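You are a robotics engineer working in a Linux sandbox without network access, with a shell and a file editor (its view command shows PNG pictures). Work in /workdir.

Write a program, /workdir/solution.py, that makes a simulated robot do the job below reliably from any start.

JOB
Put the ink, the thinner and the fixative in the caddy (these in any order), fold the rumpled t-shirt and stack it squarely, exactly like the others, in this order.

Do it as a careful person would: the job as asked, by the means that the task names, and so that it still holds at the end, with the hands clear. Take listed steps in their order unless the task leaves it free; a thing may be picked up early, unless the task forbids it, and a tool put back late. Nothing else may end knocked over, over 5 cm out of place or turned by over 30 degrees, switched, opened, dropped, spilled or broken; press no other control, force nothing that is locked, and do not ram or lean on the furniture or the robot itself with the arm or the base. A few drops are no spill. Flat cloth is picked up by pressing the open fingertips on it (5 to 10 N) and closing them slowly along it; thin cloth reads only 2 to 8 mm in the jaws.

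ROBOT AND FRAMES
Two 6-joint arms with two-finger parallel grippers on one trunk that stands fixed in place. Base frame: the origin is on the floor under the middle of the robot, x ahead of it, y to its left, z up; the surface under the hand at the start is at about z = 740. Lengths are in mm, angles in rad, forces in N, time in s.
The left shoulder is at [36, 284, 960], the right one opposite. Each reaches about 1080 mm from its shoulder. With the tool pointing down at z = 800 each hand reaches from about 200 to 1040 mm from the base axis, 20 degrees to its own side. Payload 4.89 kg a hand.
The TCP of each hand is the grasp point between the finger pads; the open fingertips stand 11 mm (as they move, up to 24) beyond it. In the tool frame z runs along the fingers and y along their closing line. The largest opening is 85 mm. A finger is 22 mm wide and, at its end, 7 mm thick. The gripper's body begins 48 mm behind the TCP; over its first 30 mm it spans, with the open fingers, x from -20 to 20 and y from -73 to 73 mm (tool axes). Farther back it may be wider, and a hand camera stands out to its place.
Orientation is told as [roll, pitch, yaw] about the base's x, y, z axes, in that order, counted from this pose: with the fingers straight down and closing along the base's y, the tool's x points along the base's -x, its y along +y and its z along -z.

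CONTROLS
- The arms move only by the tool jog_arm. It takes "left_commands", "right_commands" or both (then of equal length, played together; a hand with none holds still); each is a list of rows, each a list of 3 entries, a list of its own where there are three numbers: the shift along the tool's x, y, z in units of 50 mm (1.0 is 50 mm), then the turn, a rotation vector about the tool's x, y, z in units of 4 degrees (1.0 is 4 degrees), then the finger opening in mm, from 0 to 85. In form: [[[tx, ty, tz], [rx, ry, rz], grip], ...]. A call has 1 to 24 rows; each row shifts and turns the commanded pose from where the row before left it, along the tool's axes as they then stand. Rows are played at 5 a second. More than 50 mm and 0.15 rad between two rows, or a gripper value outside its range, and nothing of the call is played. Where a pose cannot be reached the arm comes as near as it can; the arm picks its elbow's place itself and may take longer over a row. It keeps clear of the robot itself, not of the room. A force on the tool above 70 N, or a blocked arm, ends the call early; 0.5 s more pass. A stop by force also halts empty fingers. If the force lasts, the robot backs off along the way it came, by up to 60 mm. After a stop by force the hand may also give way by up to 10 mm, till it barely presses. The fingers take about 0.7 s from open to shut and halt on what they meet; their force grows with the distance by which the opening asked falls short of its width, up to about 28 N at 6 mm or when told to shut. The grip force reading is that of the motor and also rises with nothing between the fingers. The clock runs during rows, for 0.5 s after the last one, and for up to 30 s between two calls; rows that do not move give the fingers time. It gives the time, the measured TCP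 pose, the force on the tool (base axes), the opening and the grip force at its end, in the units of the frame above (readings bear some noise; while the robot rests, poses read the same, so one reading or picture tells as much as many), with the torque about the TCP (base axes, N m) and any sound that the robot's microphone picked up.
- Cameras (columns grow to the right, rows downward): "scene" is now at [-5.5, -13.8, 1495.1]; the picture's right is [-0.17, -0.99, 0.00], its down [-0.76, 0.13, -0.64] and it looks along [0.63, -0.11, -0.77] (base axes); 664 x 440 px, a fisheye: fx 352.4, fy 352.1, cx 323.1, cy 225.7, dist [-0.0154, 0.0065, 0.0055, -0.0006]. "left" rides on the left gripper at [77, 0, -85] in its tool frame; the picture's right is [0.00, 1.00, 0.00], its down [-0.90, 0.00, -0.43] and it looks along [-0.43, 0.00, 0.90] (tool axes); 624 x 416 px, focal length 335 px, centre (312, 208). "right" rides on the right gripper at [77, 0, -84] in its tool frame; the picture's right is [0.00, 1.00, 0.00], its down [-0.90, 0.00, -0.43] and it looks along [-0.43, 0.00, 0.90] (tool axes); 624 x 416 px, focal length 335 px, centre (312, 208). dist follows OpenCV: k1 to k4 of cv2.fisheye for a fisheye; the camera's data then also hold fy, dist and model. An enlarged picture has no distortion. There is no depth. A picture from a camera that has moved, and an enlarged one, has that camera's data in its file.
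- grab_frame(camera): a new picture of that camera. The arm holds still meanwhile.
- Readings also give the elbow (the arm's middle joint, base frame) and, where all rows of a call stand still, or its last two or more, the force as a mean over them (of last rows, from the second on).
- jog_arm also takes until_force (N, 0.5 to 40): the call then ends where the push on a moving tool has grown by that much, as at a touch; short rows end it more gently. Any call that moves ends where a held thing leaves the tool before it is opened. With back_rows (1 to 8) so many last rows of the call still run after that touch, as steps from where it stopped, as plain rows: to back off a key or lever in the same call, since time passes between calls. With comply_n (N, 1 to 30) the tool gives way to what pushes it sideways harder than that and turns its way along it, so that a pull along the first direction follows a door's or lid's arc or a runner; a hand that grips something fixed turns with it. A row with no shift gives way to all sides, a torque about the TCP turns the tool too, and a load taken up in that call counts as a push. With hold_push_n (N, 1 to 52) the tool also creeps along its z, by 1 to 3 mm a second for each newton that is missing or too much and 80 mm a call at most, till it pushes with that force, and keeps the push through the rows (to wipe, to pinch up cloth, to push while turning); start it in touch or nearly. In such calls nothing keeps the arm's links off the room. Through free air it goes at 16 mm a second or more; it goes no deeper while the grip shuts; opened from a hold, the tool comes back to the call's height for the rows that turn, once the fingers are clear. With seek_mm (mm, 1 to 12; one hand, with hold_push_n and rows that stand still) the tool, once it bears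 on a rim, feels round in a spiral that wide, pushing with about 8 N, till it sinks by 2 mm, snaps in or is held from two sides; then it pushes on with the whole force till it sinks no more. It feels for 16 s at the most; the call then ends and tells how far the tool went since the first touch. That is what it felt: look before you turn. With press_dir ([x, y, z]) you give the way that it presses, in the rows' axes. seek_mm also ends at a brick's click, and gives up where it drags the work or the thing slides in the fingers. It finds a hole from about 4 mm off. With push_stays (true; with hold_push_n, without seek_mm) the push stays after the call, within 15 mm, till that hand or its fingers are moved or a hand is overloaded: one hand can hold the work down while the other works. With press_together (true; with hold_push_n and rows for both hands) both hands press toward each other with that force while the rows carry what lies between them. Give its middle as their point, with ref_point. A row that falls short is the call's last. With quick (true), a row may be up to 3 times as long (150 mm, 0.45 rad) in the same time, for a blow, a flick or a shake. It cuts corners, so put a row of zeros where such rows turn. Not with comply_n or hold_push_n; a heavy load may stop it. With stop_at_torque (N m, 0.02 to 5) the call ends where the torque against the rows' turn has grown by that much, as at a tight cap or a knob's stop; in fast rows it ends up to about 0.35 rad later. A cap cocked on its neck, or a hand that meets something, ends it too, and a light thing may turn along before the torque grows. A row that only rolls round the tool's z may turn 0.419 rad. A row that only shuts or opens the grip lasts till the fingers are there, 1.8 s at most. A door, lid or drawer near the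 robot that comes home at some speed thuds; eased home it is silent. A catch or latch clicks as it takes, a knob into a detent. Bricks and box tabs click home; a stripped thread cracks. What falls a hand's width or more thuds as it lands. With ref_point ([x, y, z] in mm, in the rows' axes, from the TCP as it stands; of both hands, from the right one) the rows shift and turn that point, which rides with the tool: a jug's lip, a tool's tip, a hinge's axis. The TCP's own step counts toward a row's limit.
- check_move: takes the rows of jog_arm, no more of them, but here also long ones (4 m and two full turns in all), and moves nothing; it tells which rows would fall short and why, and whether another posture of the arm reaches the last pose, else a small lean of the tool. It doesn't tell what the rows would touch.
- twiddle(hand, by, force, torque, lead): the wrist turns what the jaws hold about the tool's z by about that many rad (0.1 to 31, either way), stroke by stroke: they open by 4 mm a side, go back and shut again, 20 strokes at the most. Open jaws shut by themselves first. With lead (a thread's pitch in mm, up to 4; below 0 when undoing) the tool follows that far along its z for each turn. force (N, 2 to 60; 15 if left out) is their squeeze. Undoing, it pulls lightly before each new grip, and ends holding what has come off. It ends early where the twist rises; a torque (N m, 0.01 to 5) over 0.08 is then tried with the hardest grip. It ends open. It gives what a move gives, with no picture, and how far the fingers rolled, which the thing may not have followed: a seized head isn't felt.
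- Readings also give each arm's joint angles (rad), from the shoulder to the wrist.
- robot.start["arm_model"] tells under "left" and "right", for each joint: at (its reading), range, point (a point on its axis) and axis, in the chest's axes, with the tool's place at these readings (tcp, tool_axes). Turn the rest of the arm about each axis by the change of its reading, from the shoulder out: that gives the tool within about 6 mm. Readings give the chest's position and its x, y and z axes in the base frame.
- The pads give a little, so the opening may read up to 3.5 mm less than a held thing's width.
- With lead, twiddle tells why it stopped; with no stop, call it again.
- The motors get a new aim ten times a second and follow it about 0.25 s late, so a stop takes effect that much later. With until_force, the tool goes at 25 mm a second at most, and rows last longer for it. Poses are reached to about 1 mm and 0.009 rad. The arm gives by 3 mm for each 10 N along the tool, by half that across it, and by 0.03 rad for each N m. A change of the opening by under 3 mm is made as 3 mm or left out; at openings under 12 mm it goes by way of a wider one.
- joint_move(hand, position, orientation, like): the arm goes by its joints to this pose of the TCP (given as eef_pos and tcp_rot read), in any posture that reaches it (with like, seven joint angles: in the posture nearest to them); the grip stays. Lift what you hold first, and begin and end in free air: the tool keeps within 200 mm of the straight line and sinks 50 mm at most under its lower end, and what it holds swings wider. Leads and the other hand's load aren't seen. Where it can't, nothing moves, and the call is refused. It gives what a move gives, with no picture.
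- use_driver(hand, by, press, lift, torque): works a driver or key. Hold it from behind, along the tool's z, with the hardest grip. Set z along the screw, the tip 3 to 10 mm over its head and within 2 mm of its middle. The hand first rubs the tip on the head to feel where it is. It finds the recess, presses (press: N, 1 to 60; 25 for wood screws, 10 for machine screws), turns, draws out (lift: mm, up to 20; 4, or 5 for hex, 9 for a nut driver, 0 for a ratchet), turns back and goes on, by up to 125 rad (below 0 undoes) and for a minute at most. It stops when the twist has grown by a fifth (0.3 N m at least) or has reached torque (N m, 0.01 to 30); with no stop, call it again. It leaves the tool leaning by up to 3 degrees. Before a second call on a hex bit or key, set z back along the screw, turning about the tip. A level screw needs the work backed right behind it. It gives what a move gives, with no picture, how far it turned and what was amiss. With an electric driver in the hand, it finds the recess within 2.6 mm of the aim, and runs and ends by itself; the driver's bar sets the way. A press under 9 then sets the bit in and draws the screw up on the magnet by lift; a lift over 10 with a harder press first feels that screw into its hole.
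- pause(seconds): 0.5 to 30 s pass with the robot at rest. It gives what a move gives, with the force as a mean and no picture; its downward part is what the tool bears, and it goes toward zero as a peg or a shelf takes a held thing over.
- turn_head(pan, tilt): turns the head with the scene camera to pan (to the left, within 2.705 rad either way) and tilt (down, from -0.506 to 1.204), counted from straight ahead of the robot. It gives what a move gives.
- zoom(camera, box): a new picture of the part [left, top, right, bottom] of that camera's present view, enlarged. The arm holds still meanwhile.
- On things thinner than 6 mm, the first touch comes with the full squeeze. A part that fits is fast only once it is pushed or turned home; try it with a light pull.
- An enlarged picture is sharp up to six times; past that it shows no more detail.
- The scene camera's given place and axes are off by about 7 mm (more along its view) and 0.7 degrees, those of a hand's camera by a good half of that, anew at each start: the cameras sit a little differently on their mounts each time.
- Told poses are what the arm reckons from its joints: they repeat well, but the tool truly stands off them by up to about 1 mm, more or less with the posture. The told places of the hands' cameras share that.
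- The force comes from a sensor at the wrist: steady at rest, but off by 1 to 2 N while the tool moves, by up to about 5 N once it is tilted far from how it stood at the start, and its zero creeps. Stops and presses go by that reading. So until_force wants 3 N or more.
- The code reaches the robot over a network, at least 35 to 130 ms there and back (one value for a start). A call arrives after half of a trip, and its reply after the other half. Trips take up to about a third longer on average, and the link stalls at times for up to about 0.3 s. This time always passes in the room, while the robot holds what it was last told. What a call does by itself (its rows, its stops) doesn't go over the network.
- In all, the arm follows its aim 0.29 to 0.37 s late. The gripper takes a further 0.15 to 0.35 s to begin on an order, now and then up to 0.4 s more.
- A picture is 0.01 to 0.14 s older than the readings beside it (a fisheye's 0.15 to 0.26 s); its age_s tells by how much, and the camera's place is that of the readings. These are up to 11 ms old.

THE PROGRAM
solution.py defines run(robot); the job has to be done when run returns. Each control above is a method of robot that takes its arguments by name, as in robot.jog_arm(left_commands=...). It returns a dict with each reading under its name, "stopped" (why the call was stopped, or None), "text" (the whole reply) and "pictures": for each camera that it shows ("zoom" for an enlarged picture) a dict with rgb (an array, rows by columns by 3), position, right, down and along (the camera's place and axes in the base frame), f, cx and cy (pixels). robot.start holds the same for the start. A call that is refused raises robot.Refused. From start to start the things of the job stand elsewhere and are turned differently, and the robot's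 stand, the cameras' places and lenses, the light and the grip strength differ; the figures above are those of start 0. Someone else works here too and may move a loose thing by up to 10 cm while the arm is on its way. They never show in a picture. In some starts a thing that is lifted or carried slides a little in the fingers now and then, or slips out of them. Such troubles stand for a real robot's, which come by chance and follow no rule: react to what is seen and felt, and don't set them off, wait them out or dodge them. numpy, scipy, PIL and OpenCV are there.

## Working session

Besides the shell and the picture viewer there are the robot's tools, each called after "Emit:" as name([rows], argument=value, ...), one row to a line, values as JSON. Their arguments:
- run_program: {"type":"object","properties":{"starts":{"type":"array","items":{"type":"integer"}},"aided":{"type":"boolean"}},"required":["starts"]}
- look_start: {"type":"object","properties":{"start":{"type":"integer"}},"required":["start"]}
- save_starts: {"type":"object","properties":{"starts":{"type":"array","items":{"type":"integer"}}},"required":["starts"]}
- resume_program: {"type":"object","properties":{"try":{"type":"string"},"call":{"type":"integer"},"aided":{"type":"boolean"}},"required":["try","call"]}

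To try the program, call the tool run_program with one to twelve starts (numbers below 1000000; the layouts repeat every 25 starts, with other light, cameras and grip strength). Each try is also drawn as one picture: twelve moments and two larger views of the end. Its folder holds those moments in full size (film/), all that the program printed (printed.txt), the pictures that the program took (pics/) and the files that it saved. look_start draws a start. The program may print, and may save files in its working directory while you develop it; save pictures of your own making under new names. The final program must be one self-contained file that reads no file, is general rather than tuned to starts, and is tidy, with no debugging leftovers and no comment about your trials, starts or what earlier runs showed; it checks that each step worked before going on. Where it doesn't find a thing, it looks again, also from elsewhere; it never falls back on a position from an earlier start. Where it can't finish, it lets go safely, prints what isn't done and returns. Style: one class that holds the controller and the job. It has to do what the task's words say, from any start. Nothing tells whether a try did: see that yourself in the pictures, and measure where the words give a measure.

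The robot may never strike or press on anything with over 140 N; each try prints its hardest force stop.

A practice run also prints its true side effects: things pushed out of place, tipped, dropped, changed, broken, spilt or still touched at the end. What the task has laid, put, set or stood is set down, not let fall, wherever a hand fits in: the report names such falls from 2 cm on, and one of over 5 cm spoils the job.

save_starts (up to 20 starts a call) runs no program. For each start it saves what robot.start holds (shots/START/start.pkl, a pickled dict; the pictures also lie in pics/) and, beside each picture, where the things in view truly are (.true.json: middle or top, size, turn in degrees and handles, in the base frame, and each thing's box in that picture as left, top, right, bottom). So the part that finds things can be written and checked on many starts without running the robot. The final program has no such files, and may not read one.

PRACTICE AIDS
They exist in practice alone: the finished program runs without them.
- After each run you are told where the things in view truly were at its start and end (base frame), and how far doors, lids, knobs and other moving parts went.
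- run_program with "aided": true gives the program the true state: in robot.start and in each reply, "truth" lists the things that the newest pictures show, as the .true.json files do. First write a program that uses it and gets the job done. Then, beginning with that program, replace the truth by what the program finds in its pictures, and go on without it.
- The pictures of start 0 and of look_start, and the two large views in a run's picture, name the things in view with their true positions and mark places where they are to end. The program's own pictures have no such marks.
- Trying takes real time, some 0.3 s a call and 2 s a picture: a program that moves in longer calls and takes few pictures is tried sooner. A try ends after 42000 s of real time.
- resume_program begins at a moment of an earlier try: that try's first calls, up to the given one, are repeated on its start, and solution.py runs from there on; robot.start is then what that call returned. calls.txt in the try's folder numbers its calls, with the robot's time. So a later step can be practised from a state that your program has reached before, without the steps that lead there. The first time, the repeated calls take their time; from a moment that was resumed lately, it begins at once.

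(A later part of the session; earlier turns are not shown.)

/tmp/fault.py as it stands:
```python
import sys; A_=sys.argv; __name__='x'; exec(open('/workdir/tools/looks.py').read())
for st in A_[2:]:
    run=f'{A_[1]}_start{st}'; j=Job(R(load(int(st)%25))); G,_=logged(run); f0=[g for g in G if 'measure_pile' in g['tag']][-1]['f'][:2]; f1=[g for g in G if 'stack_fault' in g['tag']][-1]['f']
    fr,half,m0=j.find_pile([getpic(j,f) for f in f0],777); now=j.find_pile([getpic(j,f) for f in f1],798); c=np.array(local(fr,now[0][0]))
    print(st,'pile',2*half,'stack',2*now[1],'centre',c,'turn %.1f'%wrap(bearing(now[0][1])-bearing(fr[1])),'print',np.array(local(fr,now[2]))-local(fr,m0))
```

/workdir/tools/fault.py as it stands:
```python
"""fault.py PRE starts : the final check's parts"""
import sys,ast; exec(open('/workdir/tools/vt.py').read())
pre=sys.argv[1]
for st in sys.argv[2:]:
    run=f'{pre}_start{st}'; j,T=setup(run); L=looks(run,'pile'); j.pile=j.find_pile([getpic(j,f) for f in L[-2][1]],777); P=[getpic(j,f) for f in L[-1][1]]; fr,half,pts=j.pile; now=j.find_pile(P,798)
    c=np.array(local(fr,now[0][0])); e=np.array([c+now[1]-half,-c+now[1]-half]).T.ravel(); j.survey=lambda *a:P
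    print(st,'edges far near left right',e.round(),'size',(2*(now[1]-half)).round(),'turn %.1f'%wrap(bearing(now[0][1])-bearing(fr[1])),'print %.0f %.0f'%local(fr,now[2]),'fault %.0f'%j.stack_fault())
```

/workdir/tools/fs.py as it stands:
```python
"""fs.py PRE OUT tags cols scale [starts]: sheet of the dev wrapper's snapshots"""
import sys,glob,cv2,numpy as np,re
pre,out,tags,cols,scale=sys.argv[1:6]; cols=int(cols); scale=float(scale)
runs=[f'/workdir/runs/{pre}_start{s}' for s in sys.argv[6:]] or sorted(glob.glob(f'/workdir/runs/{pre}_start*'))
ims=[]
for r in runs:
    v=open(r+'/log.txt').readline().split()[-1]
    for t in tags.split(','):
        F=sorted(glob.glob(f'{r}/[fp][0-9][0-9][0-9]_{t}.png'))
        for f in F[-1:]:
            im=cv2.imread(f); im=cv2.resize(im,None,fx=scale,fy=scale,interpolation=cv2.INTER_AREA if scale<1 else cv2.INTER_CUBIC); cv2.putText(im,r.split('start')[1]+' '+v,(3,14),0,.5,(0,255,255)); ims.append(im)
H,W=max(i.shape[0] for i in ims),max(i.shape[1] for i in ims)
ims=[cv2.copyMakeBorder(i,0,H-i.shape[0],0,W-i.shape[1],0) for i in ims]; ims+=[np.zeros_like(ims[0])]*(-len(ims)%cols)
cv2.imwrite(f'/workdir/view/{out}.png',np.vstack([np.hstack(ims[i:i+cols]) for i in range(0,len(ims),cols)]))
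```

Emit:
run_program(starts=[302,305,313,314,315,316,317,318,319,320,321,323], aided=true)

```text
start 302: the program ran to its end; ended at 396 s after 211 calls; force stops 0; side effects: none; picture: runs/022_start302/film.png
truly, at the start (base frame, mm): ink middle [734.0, 31.0, 777.0], turned -128.0 degrees; paint caddy top [726.0, -193.0, 744.0], turned 44.0 degrees; thinner middle [661.0, -76.0, 777.0], turned -64.0 degrees; fixative middle [847.0, -31.0, 777.0], turned -96.0 degrees; painted t-shirt middle [867.0, -319.0, 772.0], its own corners (two of the hem, then the upper outer ends) [[802.0, -273.0, 741.0], [864.0, -311.0, 741.0], [844.0, -427.0, 741.0], [871.0, -224.0, 741.0]], the middle of its top edge [918.0, -388.0, 745.0], 20% lying open; folded white t-shirt middle [515.0, 27.0, 771.0], turned -132.0 degrees; folded white t-shirt middle [527.0, 23.0, 750.0], turned -135.0 degrees; caddy middle [726.0, -193.0, 757.0], turned 44.0 degrees
truly, at the end (base frame, mm): ink middle [764.0, -164.0, 781.0], turned -129.0 degrees; paint caddy top [726.0, -193.0, 744.0], turned 44.0 degrees; thinner middle [692.0, -232.0, 781.0], turned -62.0 degrees; fixative middle [730.0, -198.0, 781.0], turned -96.0 degrees; painted t-shirt middle [504.0, 34.0, 800.0], its own corners (two of the hem, then the upper outer ends) [[647.0, -14.0, 766.0], [545.0, -10.0, 799.0], [531.0, 10.0, 816.0], [465.0, -4.0, 794.0]], the middle of its top edge [574.0, -47.0, 783.0], 25% lying open
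layout 2 LOS
hem pinch [3.1, 2.3]
stack pinch [5.1, 8.2]
fault 11
end 396 2257

start 305: the program ran to its end; ended at 397 s after 213 calls; force stops 0; side effects: none; picture: runs/022_start305/film.png
truly, at the start (base frame, mm): ink middle [717.0, 174.0, 777.0], turned -96.0 degrees; paint caddy top [518.0, 150.0, 744.0], turned -156.0 degrees; thinner middle [662.0, 119.0, 777.0], turned -97.0 degrees; fixative middle [629.0, -90.0, 777.0], turned 145.0 degrees; painted t-shirt middle [833.0, -3.0, 772.0], its own corners (two of the hem, then the upper outer ends) [[756.0, -20.0, 741.0], [826.0, -1.0, 741.0], [898.0, -93.0, 741.0], [767.0, 64.0, 741.0]], the middle of its top edge [920.0, -12.0, 745.0], 20% lying open; folded white t-shirt middle [409.0, -93.0, 771.0], turned -92.0 degrees; caddy middle [518.0, 150.0, 757.0], turned -156.0 degrees; folded white t-shirt middle [419.0, -92.0, 750.0], turned -95.0 degrees
truly, at the end (base frame, mm): ink middle [517.0, 150.0, 781.0], turned -97.0 degrees; thinner middle [468.0, 128.0, 781.0], turned -98.0 degrees; fixative middle [559.0, 170.0, 781.0], turned 145.0 degrees; painted t-shirt middle [384.0, -98.0, 797.0], its own corners (two of the hem, then the upper outer ends) [[475.0, -7.0, 783.0], [440.0, -133.0, 793.0], [422.0, -87.0, 797.0], [395.0, -93.0, 796.0]], the middle of its top edge [511.0, -111.0, 783.0], 29% lying open
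layout 5 SI
hem pinch [2.3, 1.2]
stack pinch [6.7, 7.2]
fault 22
end 397 1996

start 313: the program ran to its end; ended at 373 s after 191 calls; force stops 0; side effects: none; picture: runs/022_start313/film.png
truly, at the start (base frame, mm): ink middle [548.0, 220.0, 777.0], turned 86.0 degrees; paint caddy top [639.0, -10.0, 744.0], turned 77.0 degrees; thinner middle [637.0, 152.0, 777.0], turned -50.0 degrees; fixative middle [663.0, 297.0, 777.0], turned 149.0 degrees; painted t-shirt middle [897.0, 42.0, 772.0], its own corners (two of the hem, then the upper outer ends) [[819.0, 28.0, 741.0], [890.0, 45.0, 741.0], [958.0, -50.0, 741.0], [833.0, 111.0, 741.0]], the middle of its top edge [983.0, 29.0, 745.0], 20% lying open; caddy middle [639.0, -10.0, 757.0], turned 77.0 degrees; folded white t-shirt middle [407.0, 3.0, 771.0], turned -99.0 degrees; folded white t-shirt middle [417.0, 0.0, 750.0], turned -102.0 degrees
truly, at the end (base frame, mm): ink middle [637.0, -14.0, 781.0], turned 86.0 degrees; paint caddy top [639.0, -10.0, 744.0], turned 77.0 degrees; thinner middle [625.0, -64.0, 781.0], turned -51.0 degrees; fixative middle [647.0, 35.0, 781.0], turned 151.0 degrees; painted t-shirt middle [402.0, 16.0, 795.0], its own corners (two of the hem, then the upper outer ends) [[497.0, 39.0, 797.0], [503.0, -39.0, 786.0], [450.0, 23.0, 795.0], [415.0, -28.0, 792.0]], the middle of its top edge [515.0, -3.0, 783.0], 25% lying open
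layout 13 LOAI
hem pinch [2.4, 2.4]
stack pinch [7.3, 8.4]
fault 8
end 373 1997

start 314: the program ran to its end; ended at 356 s after 188 calls; force stops 0; side effects: none; picture: runs/022_start314/film.png
truly, at the start (base frame, mm): ink middle [670.0, 179.0, 777.0], turned 12.0 degrees; paint caddy top [680.0, -59.0, 744.0], turned 94.0 degrees; thinner middle [619.0, -273.0, 777.0], turned 4.0 degrees; fixative middle [576.0, 1.0, 777.0], turned 172.0 degrees; painted t-shirt middle [909.0, -135.0, 772.0], its own corners (two of the hem, then the upper outer ends) [[831.0, -148.0, 741.0], [902.0, -132.0, 741.0], [968.0, -229.0, 741.0], [847.0, -64.0, 741.0]], the middle of its top edge [994.0, -150.0, 745.0], 21% lying open; caddy middle [680.0, -59.0, 757.0], turned 94.0 degrees; folded white t-shirt middle [385.0, -174.0, 771.0], turned -88.0 degrees; folded white t-shirt middle [395.0, -170.0, 750.0], turned -91.0 degrees
truly, at the end (base frame, mm): ink middle [679.0, -58.0, 781.0], turned 12.0 degrees; paint caddy top [680.0, -59.0, 744.0], turned 94.0 degrees; thinner middle [676.0, -7.0, 781.0], turned 4.0 degrees; fixative middle [682.0, -105.0, 781.0], turned 172.0 degrees; painted t-shirt middle [372.0, -169.0, 796.0], its own corners (two of the hem, then the upper outer ends) [[445.0, -139.0, 785.0], [468.0, -197.0, 786.0], [387.0, -113.0, 814.0], [393.0, -209.0, 798.0]], the middle of its top edge [494.0, -168.0, 783.0], 26% lying open; folded white t-shirt middle [385.0, -174.0, 771.0], turned -88.0 degrees
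layout 14 L
hem pinch [2.0, 3.2]
stack pinch [9.6, 8.0]
fault 7
end 356 1964

start 315: the program ran to its end; ended at 335 s after 186 calls; force stops 0; side effects: none; picture: runs/022_start315/film.png
truly, at the start (base frame, mm): ink middle [506.0, 92.0, 777.0], turned -113.0 degrees; paint caddy top [708.0, -143.0, 744.0], turned -101.0 degrees; thinner middle [579.0, 56.0, 777.0], turned 129.0 degrees; fixative middle [649.0, 112.0, 777.0], turned 67.0 degrees; painted t-shirt middle [882.0, 21.0, 772.0], its own corners (two of the hem, then the upper outer ends) [[808.0, 50.0, 741.0], [877.0, 27.0, 741.0], [885.0, -89.0, 741.0], [864.0, 114.0, 741.0]], the middle of its top edge [948.0, -34.0, 745.0], 21% lying open; caddy middle [708.0, -143.0, 757.0], turned -101.0 degrees; folded white t-shirt middle [398.0, -94.0, 771.0], turned -85.0 degrees; folded white t-shirt middle [410.0, -86.0, 750.0], turned -88.0 degrees
truly, at the end (base frame, mm): ink middle [719.0, -94.0, 781.0], turned -113.0 degrees; paint caddy top [708.0, -143.0, 744.0], turned -101.0 degrees; thinner middle [698.0, -194.0, 781.0], turned -172.0 degrees; fixative middle [709.0, -140.0, 781.0], turned 66.0 degrees; painted t-shirt middle [390.0, -90.0, 796.0], its own corners (two of the hem, then the upper outer ends) [[465.0, -25.0, 786.0], [465.0, -143.0, 788.0], [429.0, -54.0, 806.0], [442.0, -121.0, 795.0]], the middle of its top edge [511.0, -65.0, 783.0], 29% lying open
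layout 15 O
hem pinch [2.0, 2.0]
stack pinch [6.7, 7.3]
fault 21
end 335 1722

start 316: the program ran to its end; ended at 334 s after 189 calls; force stops 0; side effects: none; picture: runs/022_start316/film.png
truly, at the start (base frame, mm): ink middle [590.0, -92.0, 777.0], turned -157.0 degrees; paint caddy top [711.0, -240.0, 744.0], turned -76.0 degrees; thinner middle [654.0, 135.0, 777.0], turned -123.0 degrees; fixative middle [666.0, -43.0, 777.0], turned 46.0 degrees; painted t-shirt middle [856.0, -191.0, 772.0], its own corners (two of the hem, then the upper outer ends) [[780.0, -216.0, 741.0], [848.0, -189.0, 741.0], [929.0, -273.0, 741.0], [783.0, -131.0, 741.0]], the middle of its top edge [942.0, -191.0, 745.0], 20% lying open; folded white t-shirt middle [403.0, -210.0, 771.0], turned -89.0 degrees; caddy middle [711.0, -240.0, 757.0], turned -76.0 degrees; folded white t-shirt middle [413.0, -205.0, 750.0], turned -91.0 degrees
truly, at the end (base frame, mm): ink middle [719.0, -285.0, 781.0], turned -127.0 degrees; paint caddy top [711.0, -240.0, 744.0], turned -76.0 degrees; thinner middle [695.0, -186.0, 781.0], turned -124.0 degrees; fixative middle [707.0, -235.0, 781.0], turned 46.0 degrees; painted t-shirt middle [387.0, -217.0, 796.0], its own corners (two of the hem, then the upper outer ends) [[474.0, -178.0, 792.0], [477.0, -232.0, 787.0], [415.0, -176.0, 808.0], [396.0, -250.0, 792.0]], the middle of its top edge [505.0, -207.0, 783.0], 28% lying open; folded white t-shirt middle [403.0, -210.0, 771.0], turned -89.0 degrees; folded white t-shirt middle [413.0, -205.0, 750.0], turned -91.0 degrees
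layout 16 AI
hem pinch [2.8, 2.8]
stack pinch [8.0, 7.7]
fault 9
end 334 1904

start 317: the program ran to its end; ended at 370 s after 191 calls; force stops 0; side effects: none; picture: runs/022_start317/film.png
truly, at the start (base frame, mm): ink middle [542.0, -48.0, 777.0], turned -131.0 degrees; paint caddy top [652.0, -103.0, 744.0], turned -119.0 degrees; thinner middle [699.0, 87.0, 777.0], turned -140.0 degrees; fixative middle [765.0, 52.0, 777.0], turned 22.0 degrees; painted t-shirt middle [901.0, -131.0, 772.0], its own corners (two of the hem, then the upper outer ends) [[821.0, -130.0, 741.0], [894.0, -127.0, 741.0], [943.0, -233.0, 741.0], [851.0, -50.0, 741.0]], the middle of its top edge [983.0, -159.0, 745.0], 21% lying open; folded white t-shirt middle [402.0, -205.0, 771.0], turned -89.0 degrees; folded white t-shirt middle [412.0, -201.0, 750.0], turned -92.0 degrees; caddy middle [652.0, -103.0, 757.0], turned -119.0 degrees
truly, at the end (base frame, mm): ink middle [630.0, -147.0, 781.0], turned -130.0 degrees; paint caddy top [652.0, -103.0, 744.0], turned -119.0 degrees; thinner middle [677.0, -59.0, 781.0], turned -141.0 degrees; fixative middle [653.0, -106.0, 781.0], turned 82.0 degrees; painted t-shirt middle [381.0, -196.0, 799.0], its own corners (two of the hem, then the upper outer ends) [[442.0, -145.0, 796.0], [474.0, -221.0, 785.0], [399.0, -143.0, 799.0], [401.0, -253.0, 807.0]], the middle of its top edge [503.0, -202.0, 783.0], 25% lying open; folded white t-shirt middle [402.0, -205.0, 771.0], turned -89.0 degrees; folded white t-shirt middle [412.0, -201.0, 750.0], turned -92.0 degrees
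layout 17 LAS
hem pinch [3.2, 2.0]
stack pinch [6.4, 6.4]
fault 12
end 370 2047

start 318: the program ran to its end; ended at 364 s after 200 calls; force stops 0; side effects: none; picture: runs/022_start318/film.png
truly, at the start (base frame, mm): ink middle [467.0, 203.0, 777.0], turned -47.0 degrees; paint caddy top [584.0, -51.0, 744.0], turned -86.0 degrees; thinner middle [528.0, 262.0, 777.0], turned 135.0 degrees; fixative middle [686.0, 151.0, 777.0], turned -36.0 degrees; painted t-shirt middle [851.0, 35.0, 772.0], its own corners (two of the hem, then the upper outer ends) [[775.0, 12.0, 741.0], [843.0, 37.0, 741.0], [921.0, -50.0, 741.0], [780.0, 97.0, 741.0]], the middle of its top edge [937.0, 32.0, 745.0], 21% lying open; caddy middle [584.0, -51.0, 757.0], turned -86.0 degrees; folded white t-shirt middle [336.0, 19.0, 771.0], turned -89.0 degrees; folded white t-shirt middle [346.0, 23.0, 750.0], turned -91.0 degrees
truly, at the end (base frame, mm): ink middle [587.0, -52.0, 781.0], turned -32.0 degrees; paint caddy top [584.0, -51.0, 744.0], turned -86.0 degrees; thinner middle [583.0, 1.0, 781.0], turned 136.0 degrees; fixative middle [592.0, -101.0, 781.0], turned -35.0 degrees; painted t-shirt middle [333.0, 17.0, 795.0], its own corners (two of the hem, then the upper outer ends) [[435.0, 52.0, 786.0], [420.0, -14.0, 802.0], [357.0, 52.0, 809.0], [365.0, -14.0, 798.0]], the middle of its top edge [441.0, 17.0, 783.0], 26% lying open
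layout 18 OSI
hem pinch [2.8, 2.5]
stack pinch [8.7, 8.1]
fault 8
end 364 1894

start 319: the program ran to its end; ended at 336 s after 188 calls; force stops 0; side effects: none; picture: runs/022_start319/film.png
truly, at the start (base frame, mm): ink middle [641.0, -100.0, 777.0], turned 89.0 degrees; paint caddy top [695.0, -239.0, 744.0], turned -98.0 degrees; thinner middle [669.0, 26.0, 777.0], turned 145.0 degrees; fixative middle [478.0, 21.0, 777.0], turned 135.0 degrees; painted t-shirt middle [870.0, -181.0, 772.0], its own corners (two of the hem, then the upper outer ends) [[792.0, -167.0, 741.0], [864.0, -175.0, 741.0], [895.0, -288.0, 741.0], [834.0, -93.0, 741.0]], the middle of its top edge [946.0, -222.0, 745.0], 21% lying open; folded white t-shirt middle [392.0, -210.0, 771.0], turned -90.0 degrees; caddy middle [695.0, -239.0, 757.0], turned -98.0 degrees; folded white t-shirt middle [402.0, -208.0, 750.0], turned -93.0 degrees
truly, at the end (base frame, mm): ink middle [685.0, -286.0, 781.0], turned 88.0 degrees; paint caddy top [695.0, -239.0, 744.0], turned -98.0 degrees; thinner middle [693.0, -237.0, 781.0], turned 146.0 degrees; fixative middle [700.0, -186.0, 781.0], turned 135.0 degrees; painted t-shirt middle [386.0, -206.0, 797.0], its own corners (two of the hem, then the upper outer ends) [[475.0, -180.0, 789.0], [483.0, -244.0, 785.0], [407.0, -147.0, 805.0], [395.0, -242.0, 798.0]], the middle of its top edge [497.0, -218.0, 783.0], 25% lying open; folded white t-shirt middle [392.0, -210.0, 771.0], turned -90.0 degrees; folded white t-shirt middle [402.0, -208.0, 750.0], turned -93.0 degrees
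layout 19 A
hem pinch [2.4, 2.4]
stack pinch [7.6, 8.0]
fault 14
end 336 2013

start 320: the program ran to its end; ended at 325 s after 189 calls; force stops 0; side effects: none; picture: runs/022_start320/film.png
truly, at the start (base frame, mm): ink middle [638.0, -39.0, 777.0], turned 110.0 degrees; paint caddy top [670.0, -234.0, 744.0], turned -83.0 degrees; thinner middle [518.0, -57.0, 777.0], turned 26.0 degrees; fixative middle [720.0, 51.0, 777.0], turned -105.0 degrees; painted t-shirt middle [955.0, -198.0, 772.0], its own corners (two of the hem, then the upper outer ends) [[875.0, -198.0, 741.0], [948.0, -194.0, 741.0], [998.0, -299.0, 741.0], [905.0, -118.0, 741.0]], the middle of its top edge [1037.0, -225.0, 745.0], 21% lying open; caddy middle [670.0, -234.0, 757.0], turned -83.0 degrees; folded white t-shirt middle [457.0, -211.0, 771.0], turned -92.0 degrees; folded white t-shirt middle [467.0, -210.0, 750.0], turned -94.0 degrees
truly, at the end (base frame, mm): ink middle [676.0, -279.0, 781.0], turned 110.0 degrees; paint caddy top [670.0, -234.0, 744.0], turned -83.0 degrees; thinner middle [670.0, -228.0, 781.0], turned 25.0 degrees; fixative middle [665.0, -180.0, 781.0], turned -106.0 degrees; painted t-shirt middle [437.0, -209.0, 796.0], its own corners (two of the hem, then the upper outer ends) [[518.0, -162.0, 784.0], [504.0, -238.0, 796.0], [463.0, -187.0, 808.0], [481.0, -242.0, 798.0]], the middle of its top edge [558.0, -209.0, 783.0], 29% lying open; folded white t-shirt middle [457.0, -211.0, 771.0], turned -92.0 degrees; folded white t-shirt middle [467.0, -210.0, 750.0], turned -94.0 degrees
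layout 20 LOSI
hem pinch [1.9, 2.4]
stack pinch [7.6, 8.4]
fault 13
end 325 1771

start 321: the program ran to its end; ended at 430 s after 243 calls; force stops 0; side effects: none; picture: runs/022_start321/film.png
truly, at the start (base frame, mm): ink middle [713.0, -131.0, 777.0], turned -23.0 degrees; paint caddy top [666.0, -289.0, 744.0], turned -105.0 degrees; thinner middle [888.0, -80.0, 777.0], turned -55.0 degrees; fixative middle [738.0, 57.0, 777.0], turned 138.0 degrees; painted t-shirt middle [887.0, -342.0, 772.0], its own corners (two of the hem, then the upper outer ends) [[820.0, -301.0, 741.0], [884.0, -335.0, 741.0], [871.0, -451.0, 741.0], [886.0, -248.0, 741.0]], the middle of its top edge [943.0, -408.0, 745.0], 20% lying open; caddy middle [666.0, -289.0, 757.0], turned -105.0 degrees; folded white t-shirt middle [486.0, -82.0, 771.0], turned -133.0 degrees; folded white t-shirt middle [497.0, -86.0, 750.0], turned -135.0 degrees
truly, at the end (base frame, mm): ink middle [657.0, -337.0, 781.0], turned -26.0 degrees; paint caddy top [666.0, -289.0, 744.0], turned -105.0 degrees; thinner middle [671.0, -289.0, 781.0], turned -54.0 degrees; fixative middle [684.0, -243.0, 781.0], turned 138.0 degrees; painted t-shirt middle [478.0, -90.0, 796.0], its own corners (two of the hem, then the upper outer ends) [[605.0, -129.0, 780.0], [486.0, -199.0, 787.0], [529.0, -91.0, 792.0], [465.0, -138.0, 794.0]], the middle of its top edge [556.0, -159.0, 785.0], 26% lying open
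layout 21 LAI
hem pinch [2.4, 1.6]
stack pinch [8.0, 8.0]
fault 16
end 430 2258

start 323: the program ran to its end; ended at 358 s after 206 calls; force stops 0; side effects: none; picture: runs/022_start323/film.png
truly, at the start (base frame, mm): ink middle [642.0, -89.0, 777.0], turned -151.0 degrees; paint caddy top [615.0, -313.0, 744.0], turned -113.0 degrees; thinner middle [861.0, -222.0, 777.0], turned 132.0 degrees; fixative middle [742.0, -217.0, 777.0], turned 123.0 degrees; painted t-shirt middle [820.0, -411.0, 772.0], its own corners (two of the hem, then the upper outer ends) [[752.0, -370.0, 741.0], [816.0, -404.0, 741.0], [803.0, -521.0, 741.0], [819.0, -317.0, 741.0]], the middle of its top edge [875.0, -478.0, 745.0], 21% lying open; folded white t-shirt middle [419.0, -150.0, 771.0], turned -134.0 degrees; caddy middle [615.0, -313.0, 757.0], turned -113.0 degrees; folded white t-shirt middle [429.0, -155.0, 750.0], turned -136.0 degrees
truly, at the end (base frame, mm): ink middle [615.0, -309.0, 781.0], turned -150.0 degrees; paint caddy top [615.0, -313.0, 744.0], turned -113.0 degrees; thinner middle [637.0, -263.0, 781.0], turned 132.0 degrees; fixative middle [596.0, -354.0, 781.0], turned 140.0 degrees; painted t-shirt middle [419.0, -160.0, 795.0], its own corners (two of the hem, then the upper outer ends) [[511.0, -233.0, 792.0], [447.0, -272.0, 786.0], [459.0, -165.0, 795.0], [381.0, -202.0, 799.0]], the middle of its top edge [506.0, -236.0, 794.0], 25% lying open; caddy middle [615.0, -313.0, 757.0], turned -113.0 degrees; folded white t-shirt middle [419.0, -150.0, 771.0], turned -134.0 degrees
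layout 23 OAS
hem pinch [2.8, 2.8]
stack pinch [8.1, 7.1]
fault 16
end 358 2007
```

```bash
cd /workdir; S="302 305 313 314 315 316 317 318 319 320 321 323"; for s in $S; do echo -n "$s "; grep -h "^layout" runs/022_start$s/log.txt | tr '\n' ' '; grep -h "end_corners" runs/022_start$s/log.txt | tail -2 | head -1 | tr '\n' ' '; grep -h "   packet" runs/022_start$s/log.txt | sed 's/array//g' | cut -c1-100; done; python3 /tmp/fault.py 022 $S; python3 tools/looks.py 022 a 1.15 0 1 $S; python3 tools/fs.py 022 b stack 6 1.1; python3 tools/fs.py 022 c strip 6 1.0
```

```text
302 layout 2 LOS    end_corners [[433.9  50.1] [431.8 -61.5]]    packet 263.198417073973 [([-52.9,  89.9]), ([-100.8,   91.6]), ([-91.9,  88.9])]
305 layout 5 SI    end_corners [[452.1  84.6] [440.  -77.1]]    packet 236.01108254381052 [([-97.3,  85.8]), ([-92.9, 103.7]), ([-98.1,  98.5])]
313 layout 13 LOAI    end_corners [[427.6  69.2] [434.  -56.5]]    packet 223.37058930738664 [([-82.4,  96. ]), ([-88.5,  95.6]), ([-90.7,  91.3])]
314 layout 14 L    end_corners [[428.7  57.7] [424.  -62.2]]    packet 218.60398465436182 [([-81.7,  89. ]), ([-84.9,  91.6]), ([-88.8,  90.9])]
315 layout 15 O    end_corners [[436.7  59.3] [433.1 -74. ]]    packet 230.33695362702616 [([-102.8,   93.4]), ([-99.7,  92. ]), ([-92.7,  91.1])]
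316 layout 16 AI    end_corners [[426.2  65.6] [420.  -66.3]]    packet 220.10291687636078 [([-90.3,  96.8]), ([-91.3,  99.6]), ([-97.3,  97.6])]
317 layout 17 LAS    end_corners [[415.6  67.1] [431.  -59.8]]    packet 220.30840845787253 [([-69.7,  89.9]), ([-78. ,  87.9]), ([-86.4,  87.3])]
318 layout 18 OSI    end_corners [[437.6  69.8] [438.7 -60.4]]    packet 222.51804518516042 [([-84.4, 103.4]), ([-92.9, 106.7]), ([-95.1,  96.4])]
319 layout 19 A    end_corners [[421.2  66. ] [427.7 -59. ]]    packet 220.4784074909032 [([-90.6,  88. ]), ([-91.1,  91.8]), ([-89. ,  88.9])]
320 layout 20 LOSI    end_corners [[429.3  61.5] [427.4 -67.9]]    packet 225.1914034875017 [([-101.7,   90.8]), ([-100.7,   94.8]), ([-93.5,  93.8])]
321 layout 21 LAI    end_corners [[435.5  74. ] [433.3 -70.5]]    packet 233.1672959052435 [([-82.2,  97.1]), ([-100.4,   97.3]), ([-94.3,  92.5])]
323 layout 23 OAS    end_corners [[432.3  57.5] [433.5 -65.2]]    packet 231.35391385423705 [([-75. ,  88.1]), ([-95.2,  92.2]), ([-92.,  92.])]
302 pile [208.2 181.7] stack [213.1 189.2] centre [6.9 1.1] turn -4.4 print [10.5  5.6]
305 pile [208.3 174.1] stack [232.5 186.4] centre [-7.4  0.8] turn -1.2 print [  3.3 -23.2]
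313 pile [212.1 179.3] stack [208.6 174.1] centre [ 7.2 10.9] turn 3.0 print [10.8  6.9]
314 pile [205.4 173.6] stack [216.  174.7] centre [1.2 4.6] turn 2.8 print [9.9 3.8]
315 pile [208.2 174.1] stack [226.8 192.1] centre [7.5 9.6] turn -3.4 print [16.1 20.8]
316 pile [208.6 176.1] stack [214.  183.9] centre [-0.5 -5.6] turn -0.3 print [ 6.9 -3.5]
317 pile [210.6 176.7] stack [219.6 170.6] centre [-7.5 13.8] turn 3.4 print [ 4.8 -2.2]
318 pile [214. 180.] stack [208. 192.] centre [ 5. -2.] turn 0.0 print [10.3 -0.5]
319 pile [208. 174.] stack [201.2 176.8] centre [3.5 2. ] turn 5.5 print [10.7 -4.5]
320 pile [207.8 174.7] stack [220. 188.] centre [-7.3  3.9] turn 1.1 print [5.9 9.3]
321 pile [214.8 171.3] stack [206.6 188.5] centre [ 8.6 -7.3] turn -6.2 print [ 8.9 -7.9]
323 pile [212.1 171.1] stack [222.3 181. ] centre [11.  -9.1] turn -1.1 print [16.  11.7]
```

View /workdir/view/b.png

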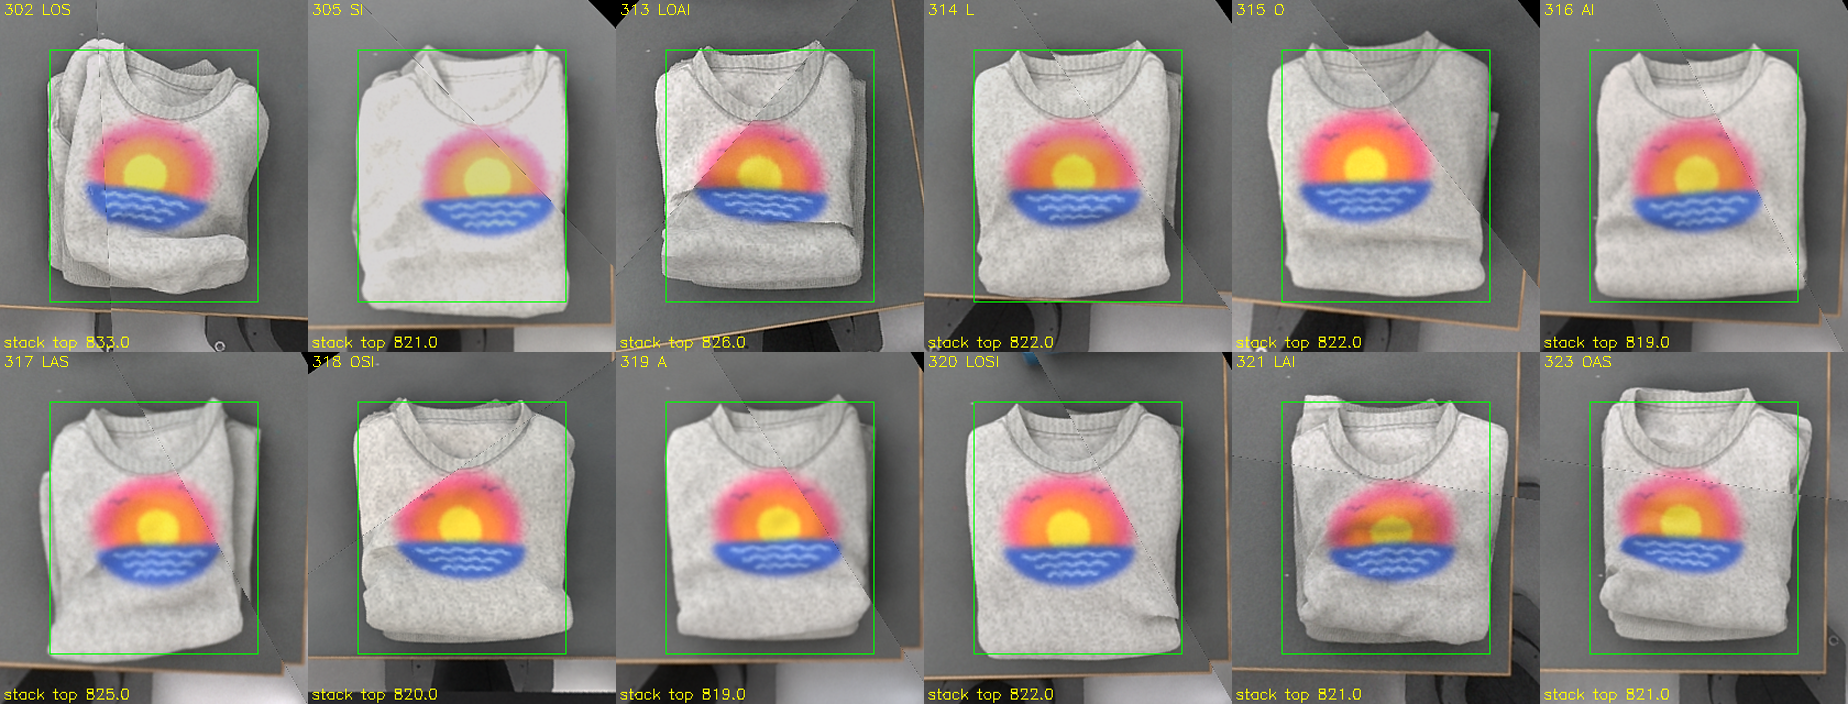

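View /workdir/view/c.png

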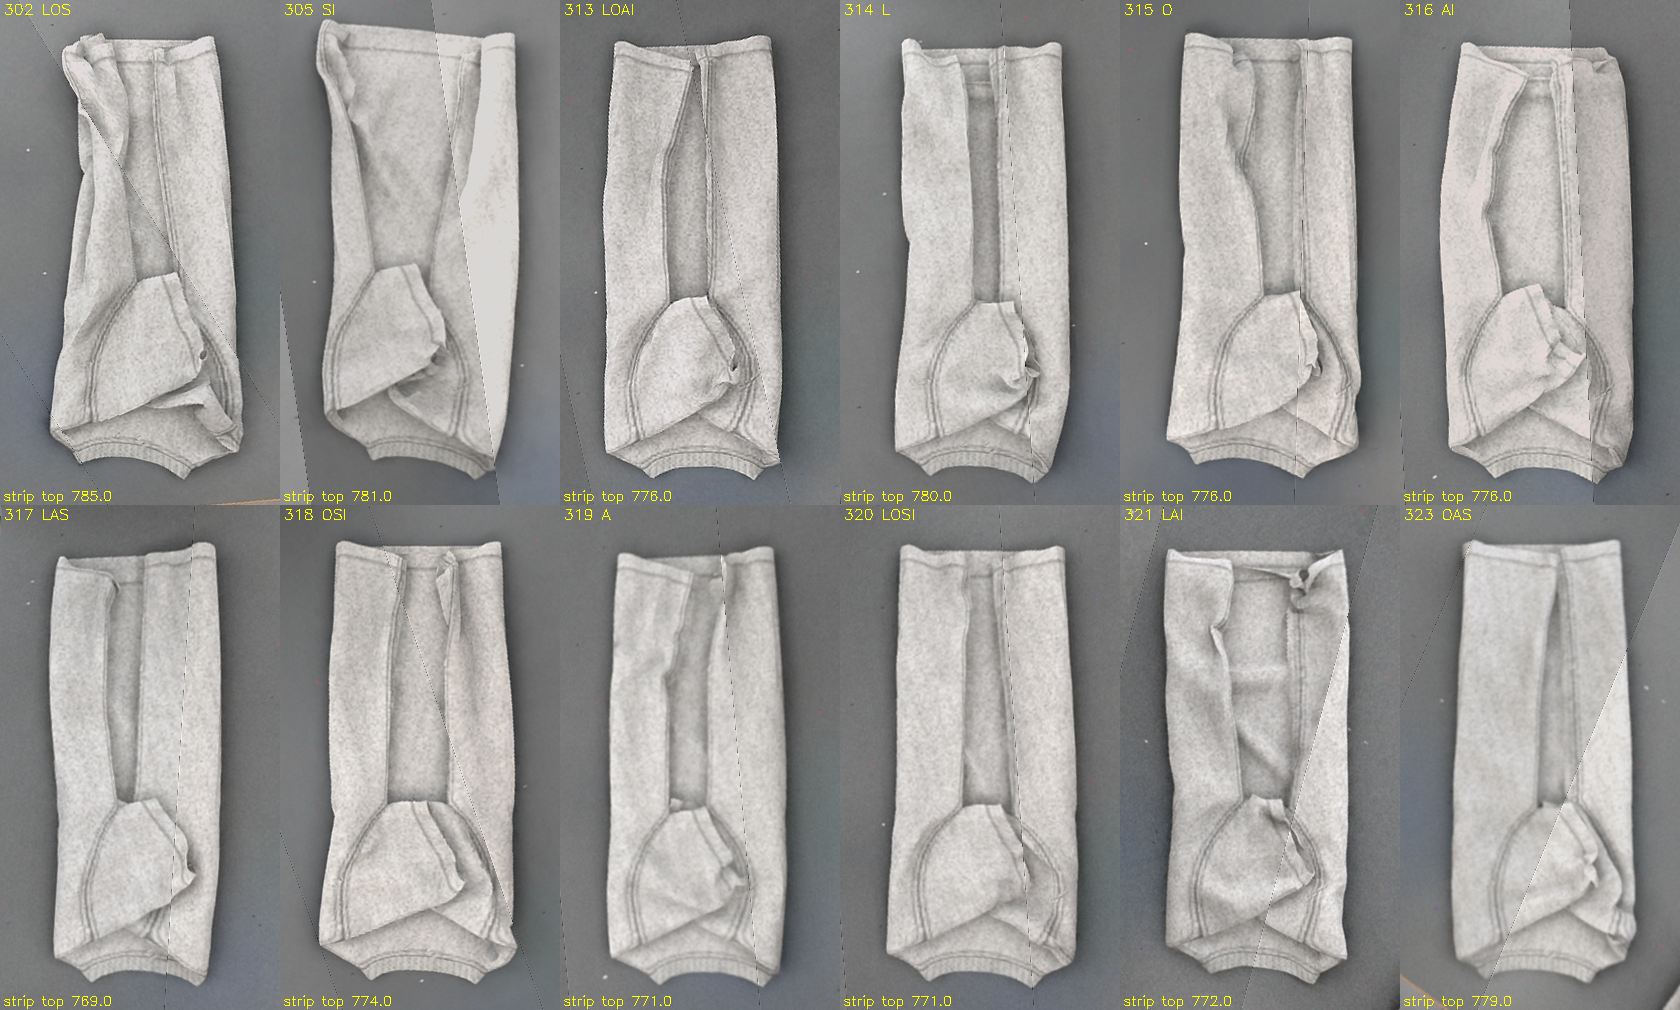

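View /workdir/view/a.png

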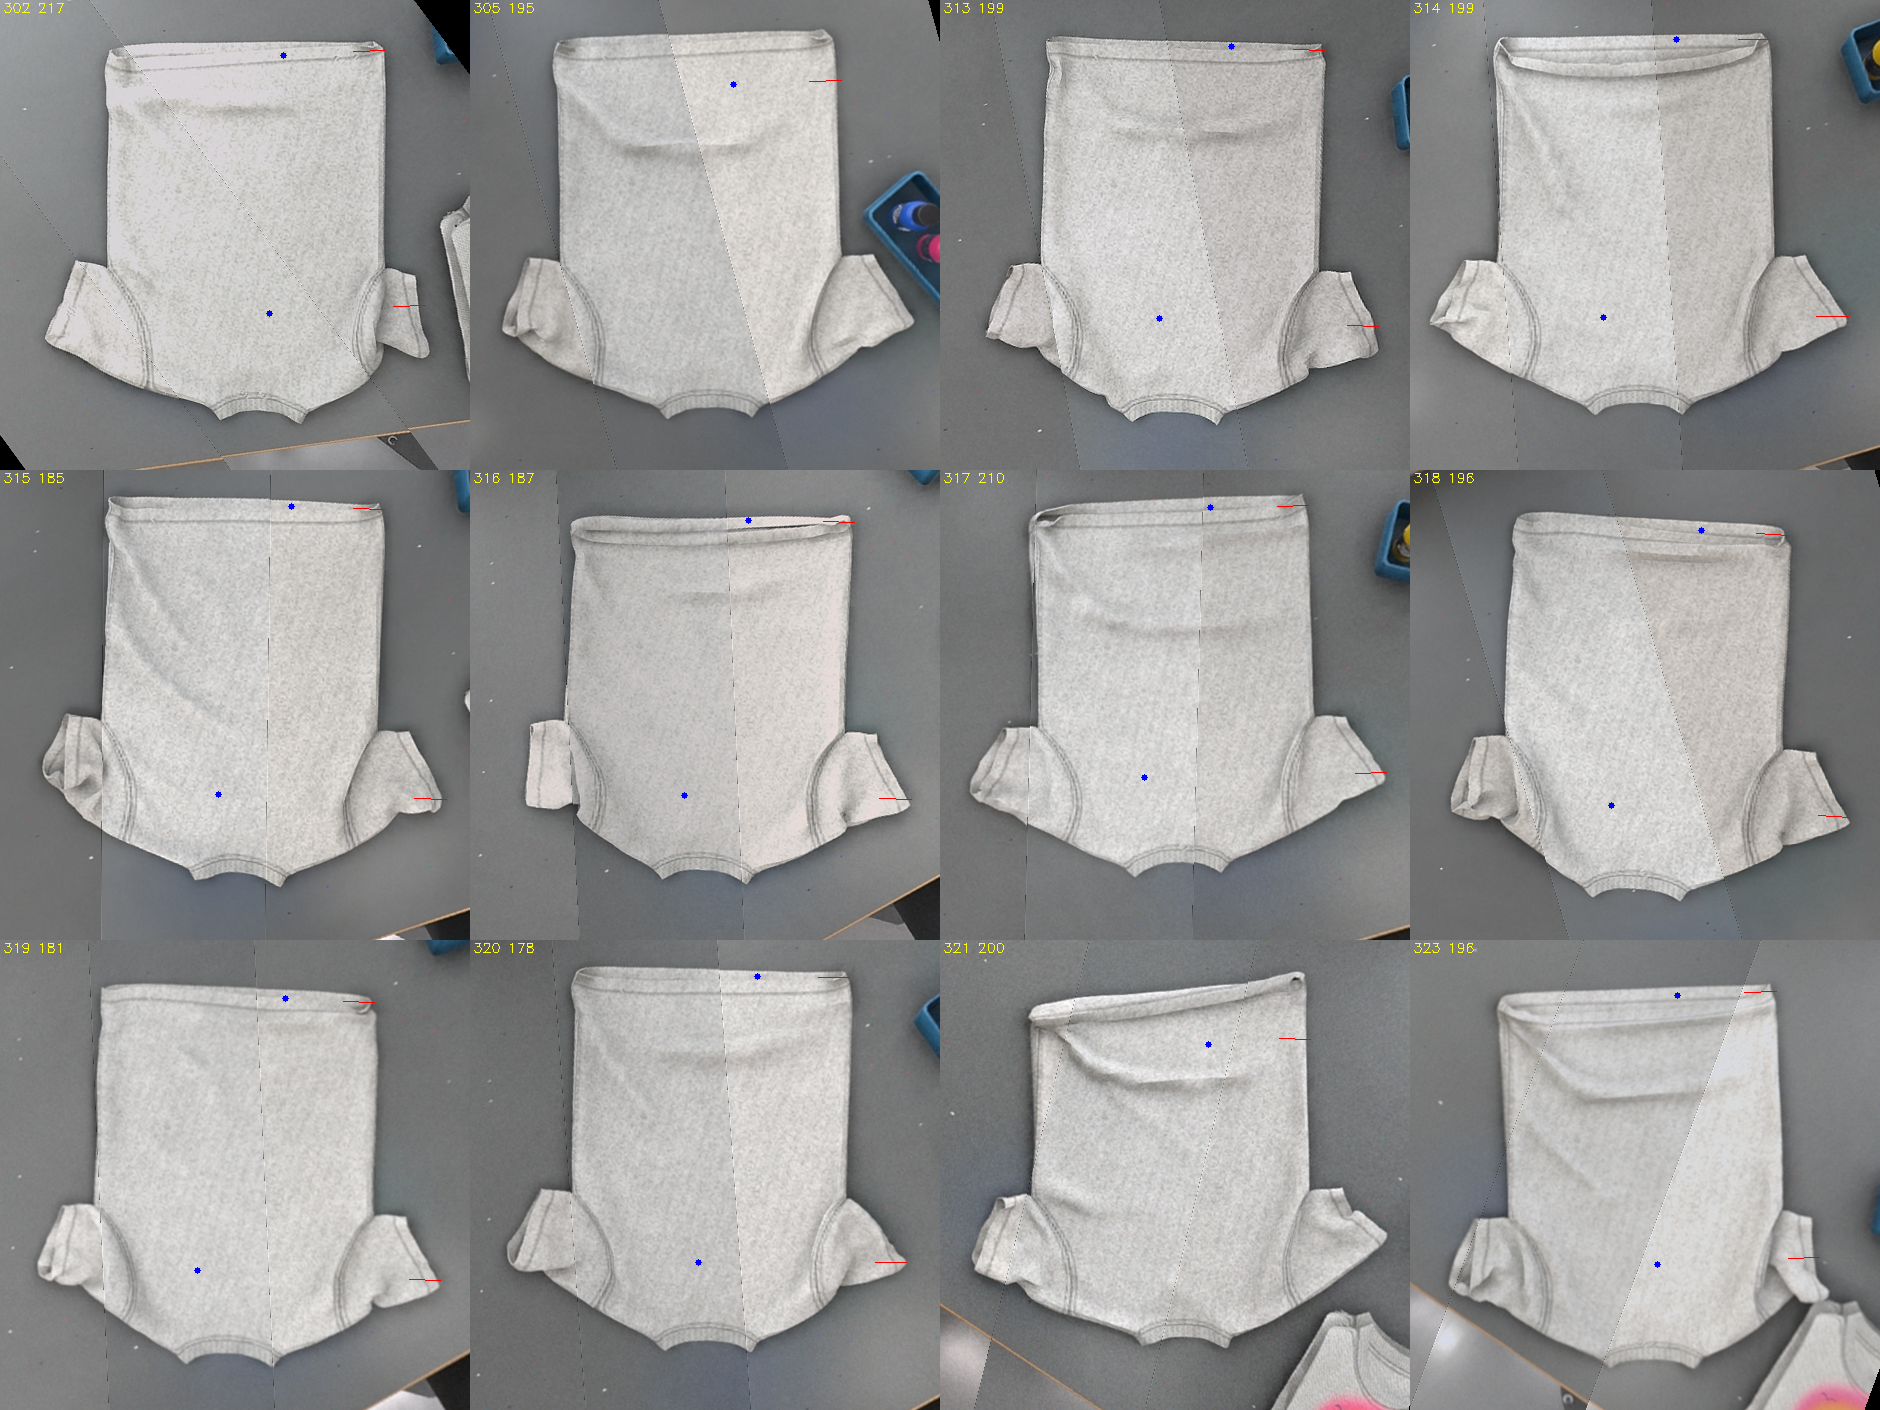

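```bash
cd /workdir; python3 tools/looks.py 022 a 1.7 1 7 302 305 321 323; python3 tools/fs.py 022 b packet 6 1.1; grep -h "demand\|collar_lane" runs/022_start302/log.txt runs/022_start305/log.txt runs/022_start315/log.txt | tr '\n' ';' | sed 's/   / /g'
```

```text
 collar_lane 16.0; collar_lane 2.0; collar_lane 0.0; collar_lane 10.0; demand the strip is not as wide as the pile 17 24; demand the sides aren't folded straight 99 121.0; collar_lane 16.0; demand the collar is off the middle 16 22; demand the packet is not as long as the pile 35 23; demand the hem isn't folded straight 104 118.0; collar_lane 16.0; collar_lane 2.0; collar_lane 0.0; collar_lane -12.0; demand the strip is not as wide as the pile 6 24; demand the sides aren't folded straight 104 121.0; collar_lane -4.0; demand the collar is off the middle 4 22; demand the strip is not as wide as the pile 6 24; demand the sides aren't folded straight 104 121.0; collar_lane -6.0; demand the collar is off the middle 6 22; demand the packet is not as long as the pile 15 23; demand the hem isn't folded straight 104 118.0; collar_lane 8.0; collar_lane -4.0; collar_lane 0.0; collar_lane 10.0; demand the strip is not as wide as the pile 9 24; demand the sides aren't folded straight 102 121.0; collar_lane 14.0; demand the collar is off the middle 14 22; demand the packet is not as long as the pile 9 23; demand the hem isn't folded straight 103 118.0;
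```

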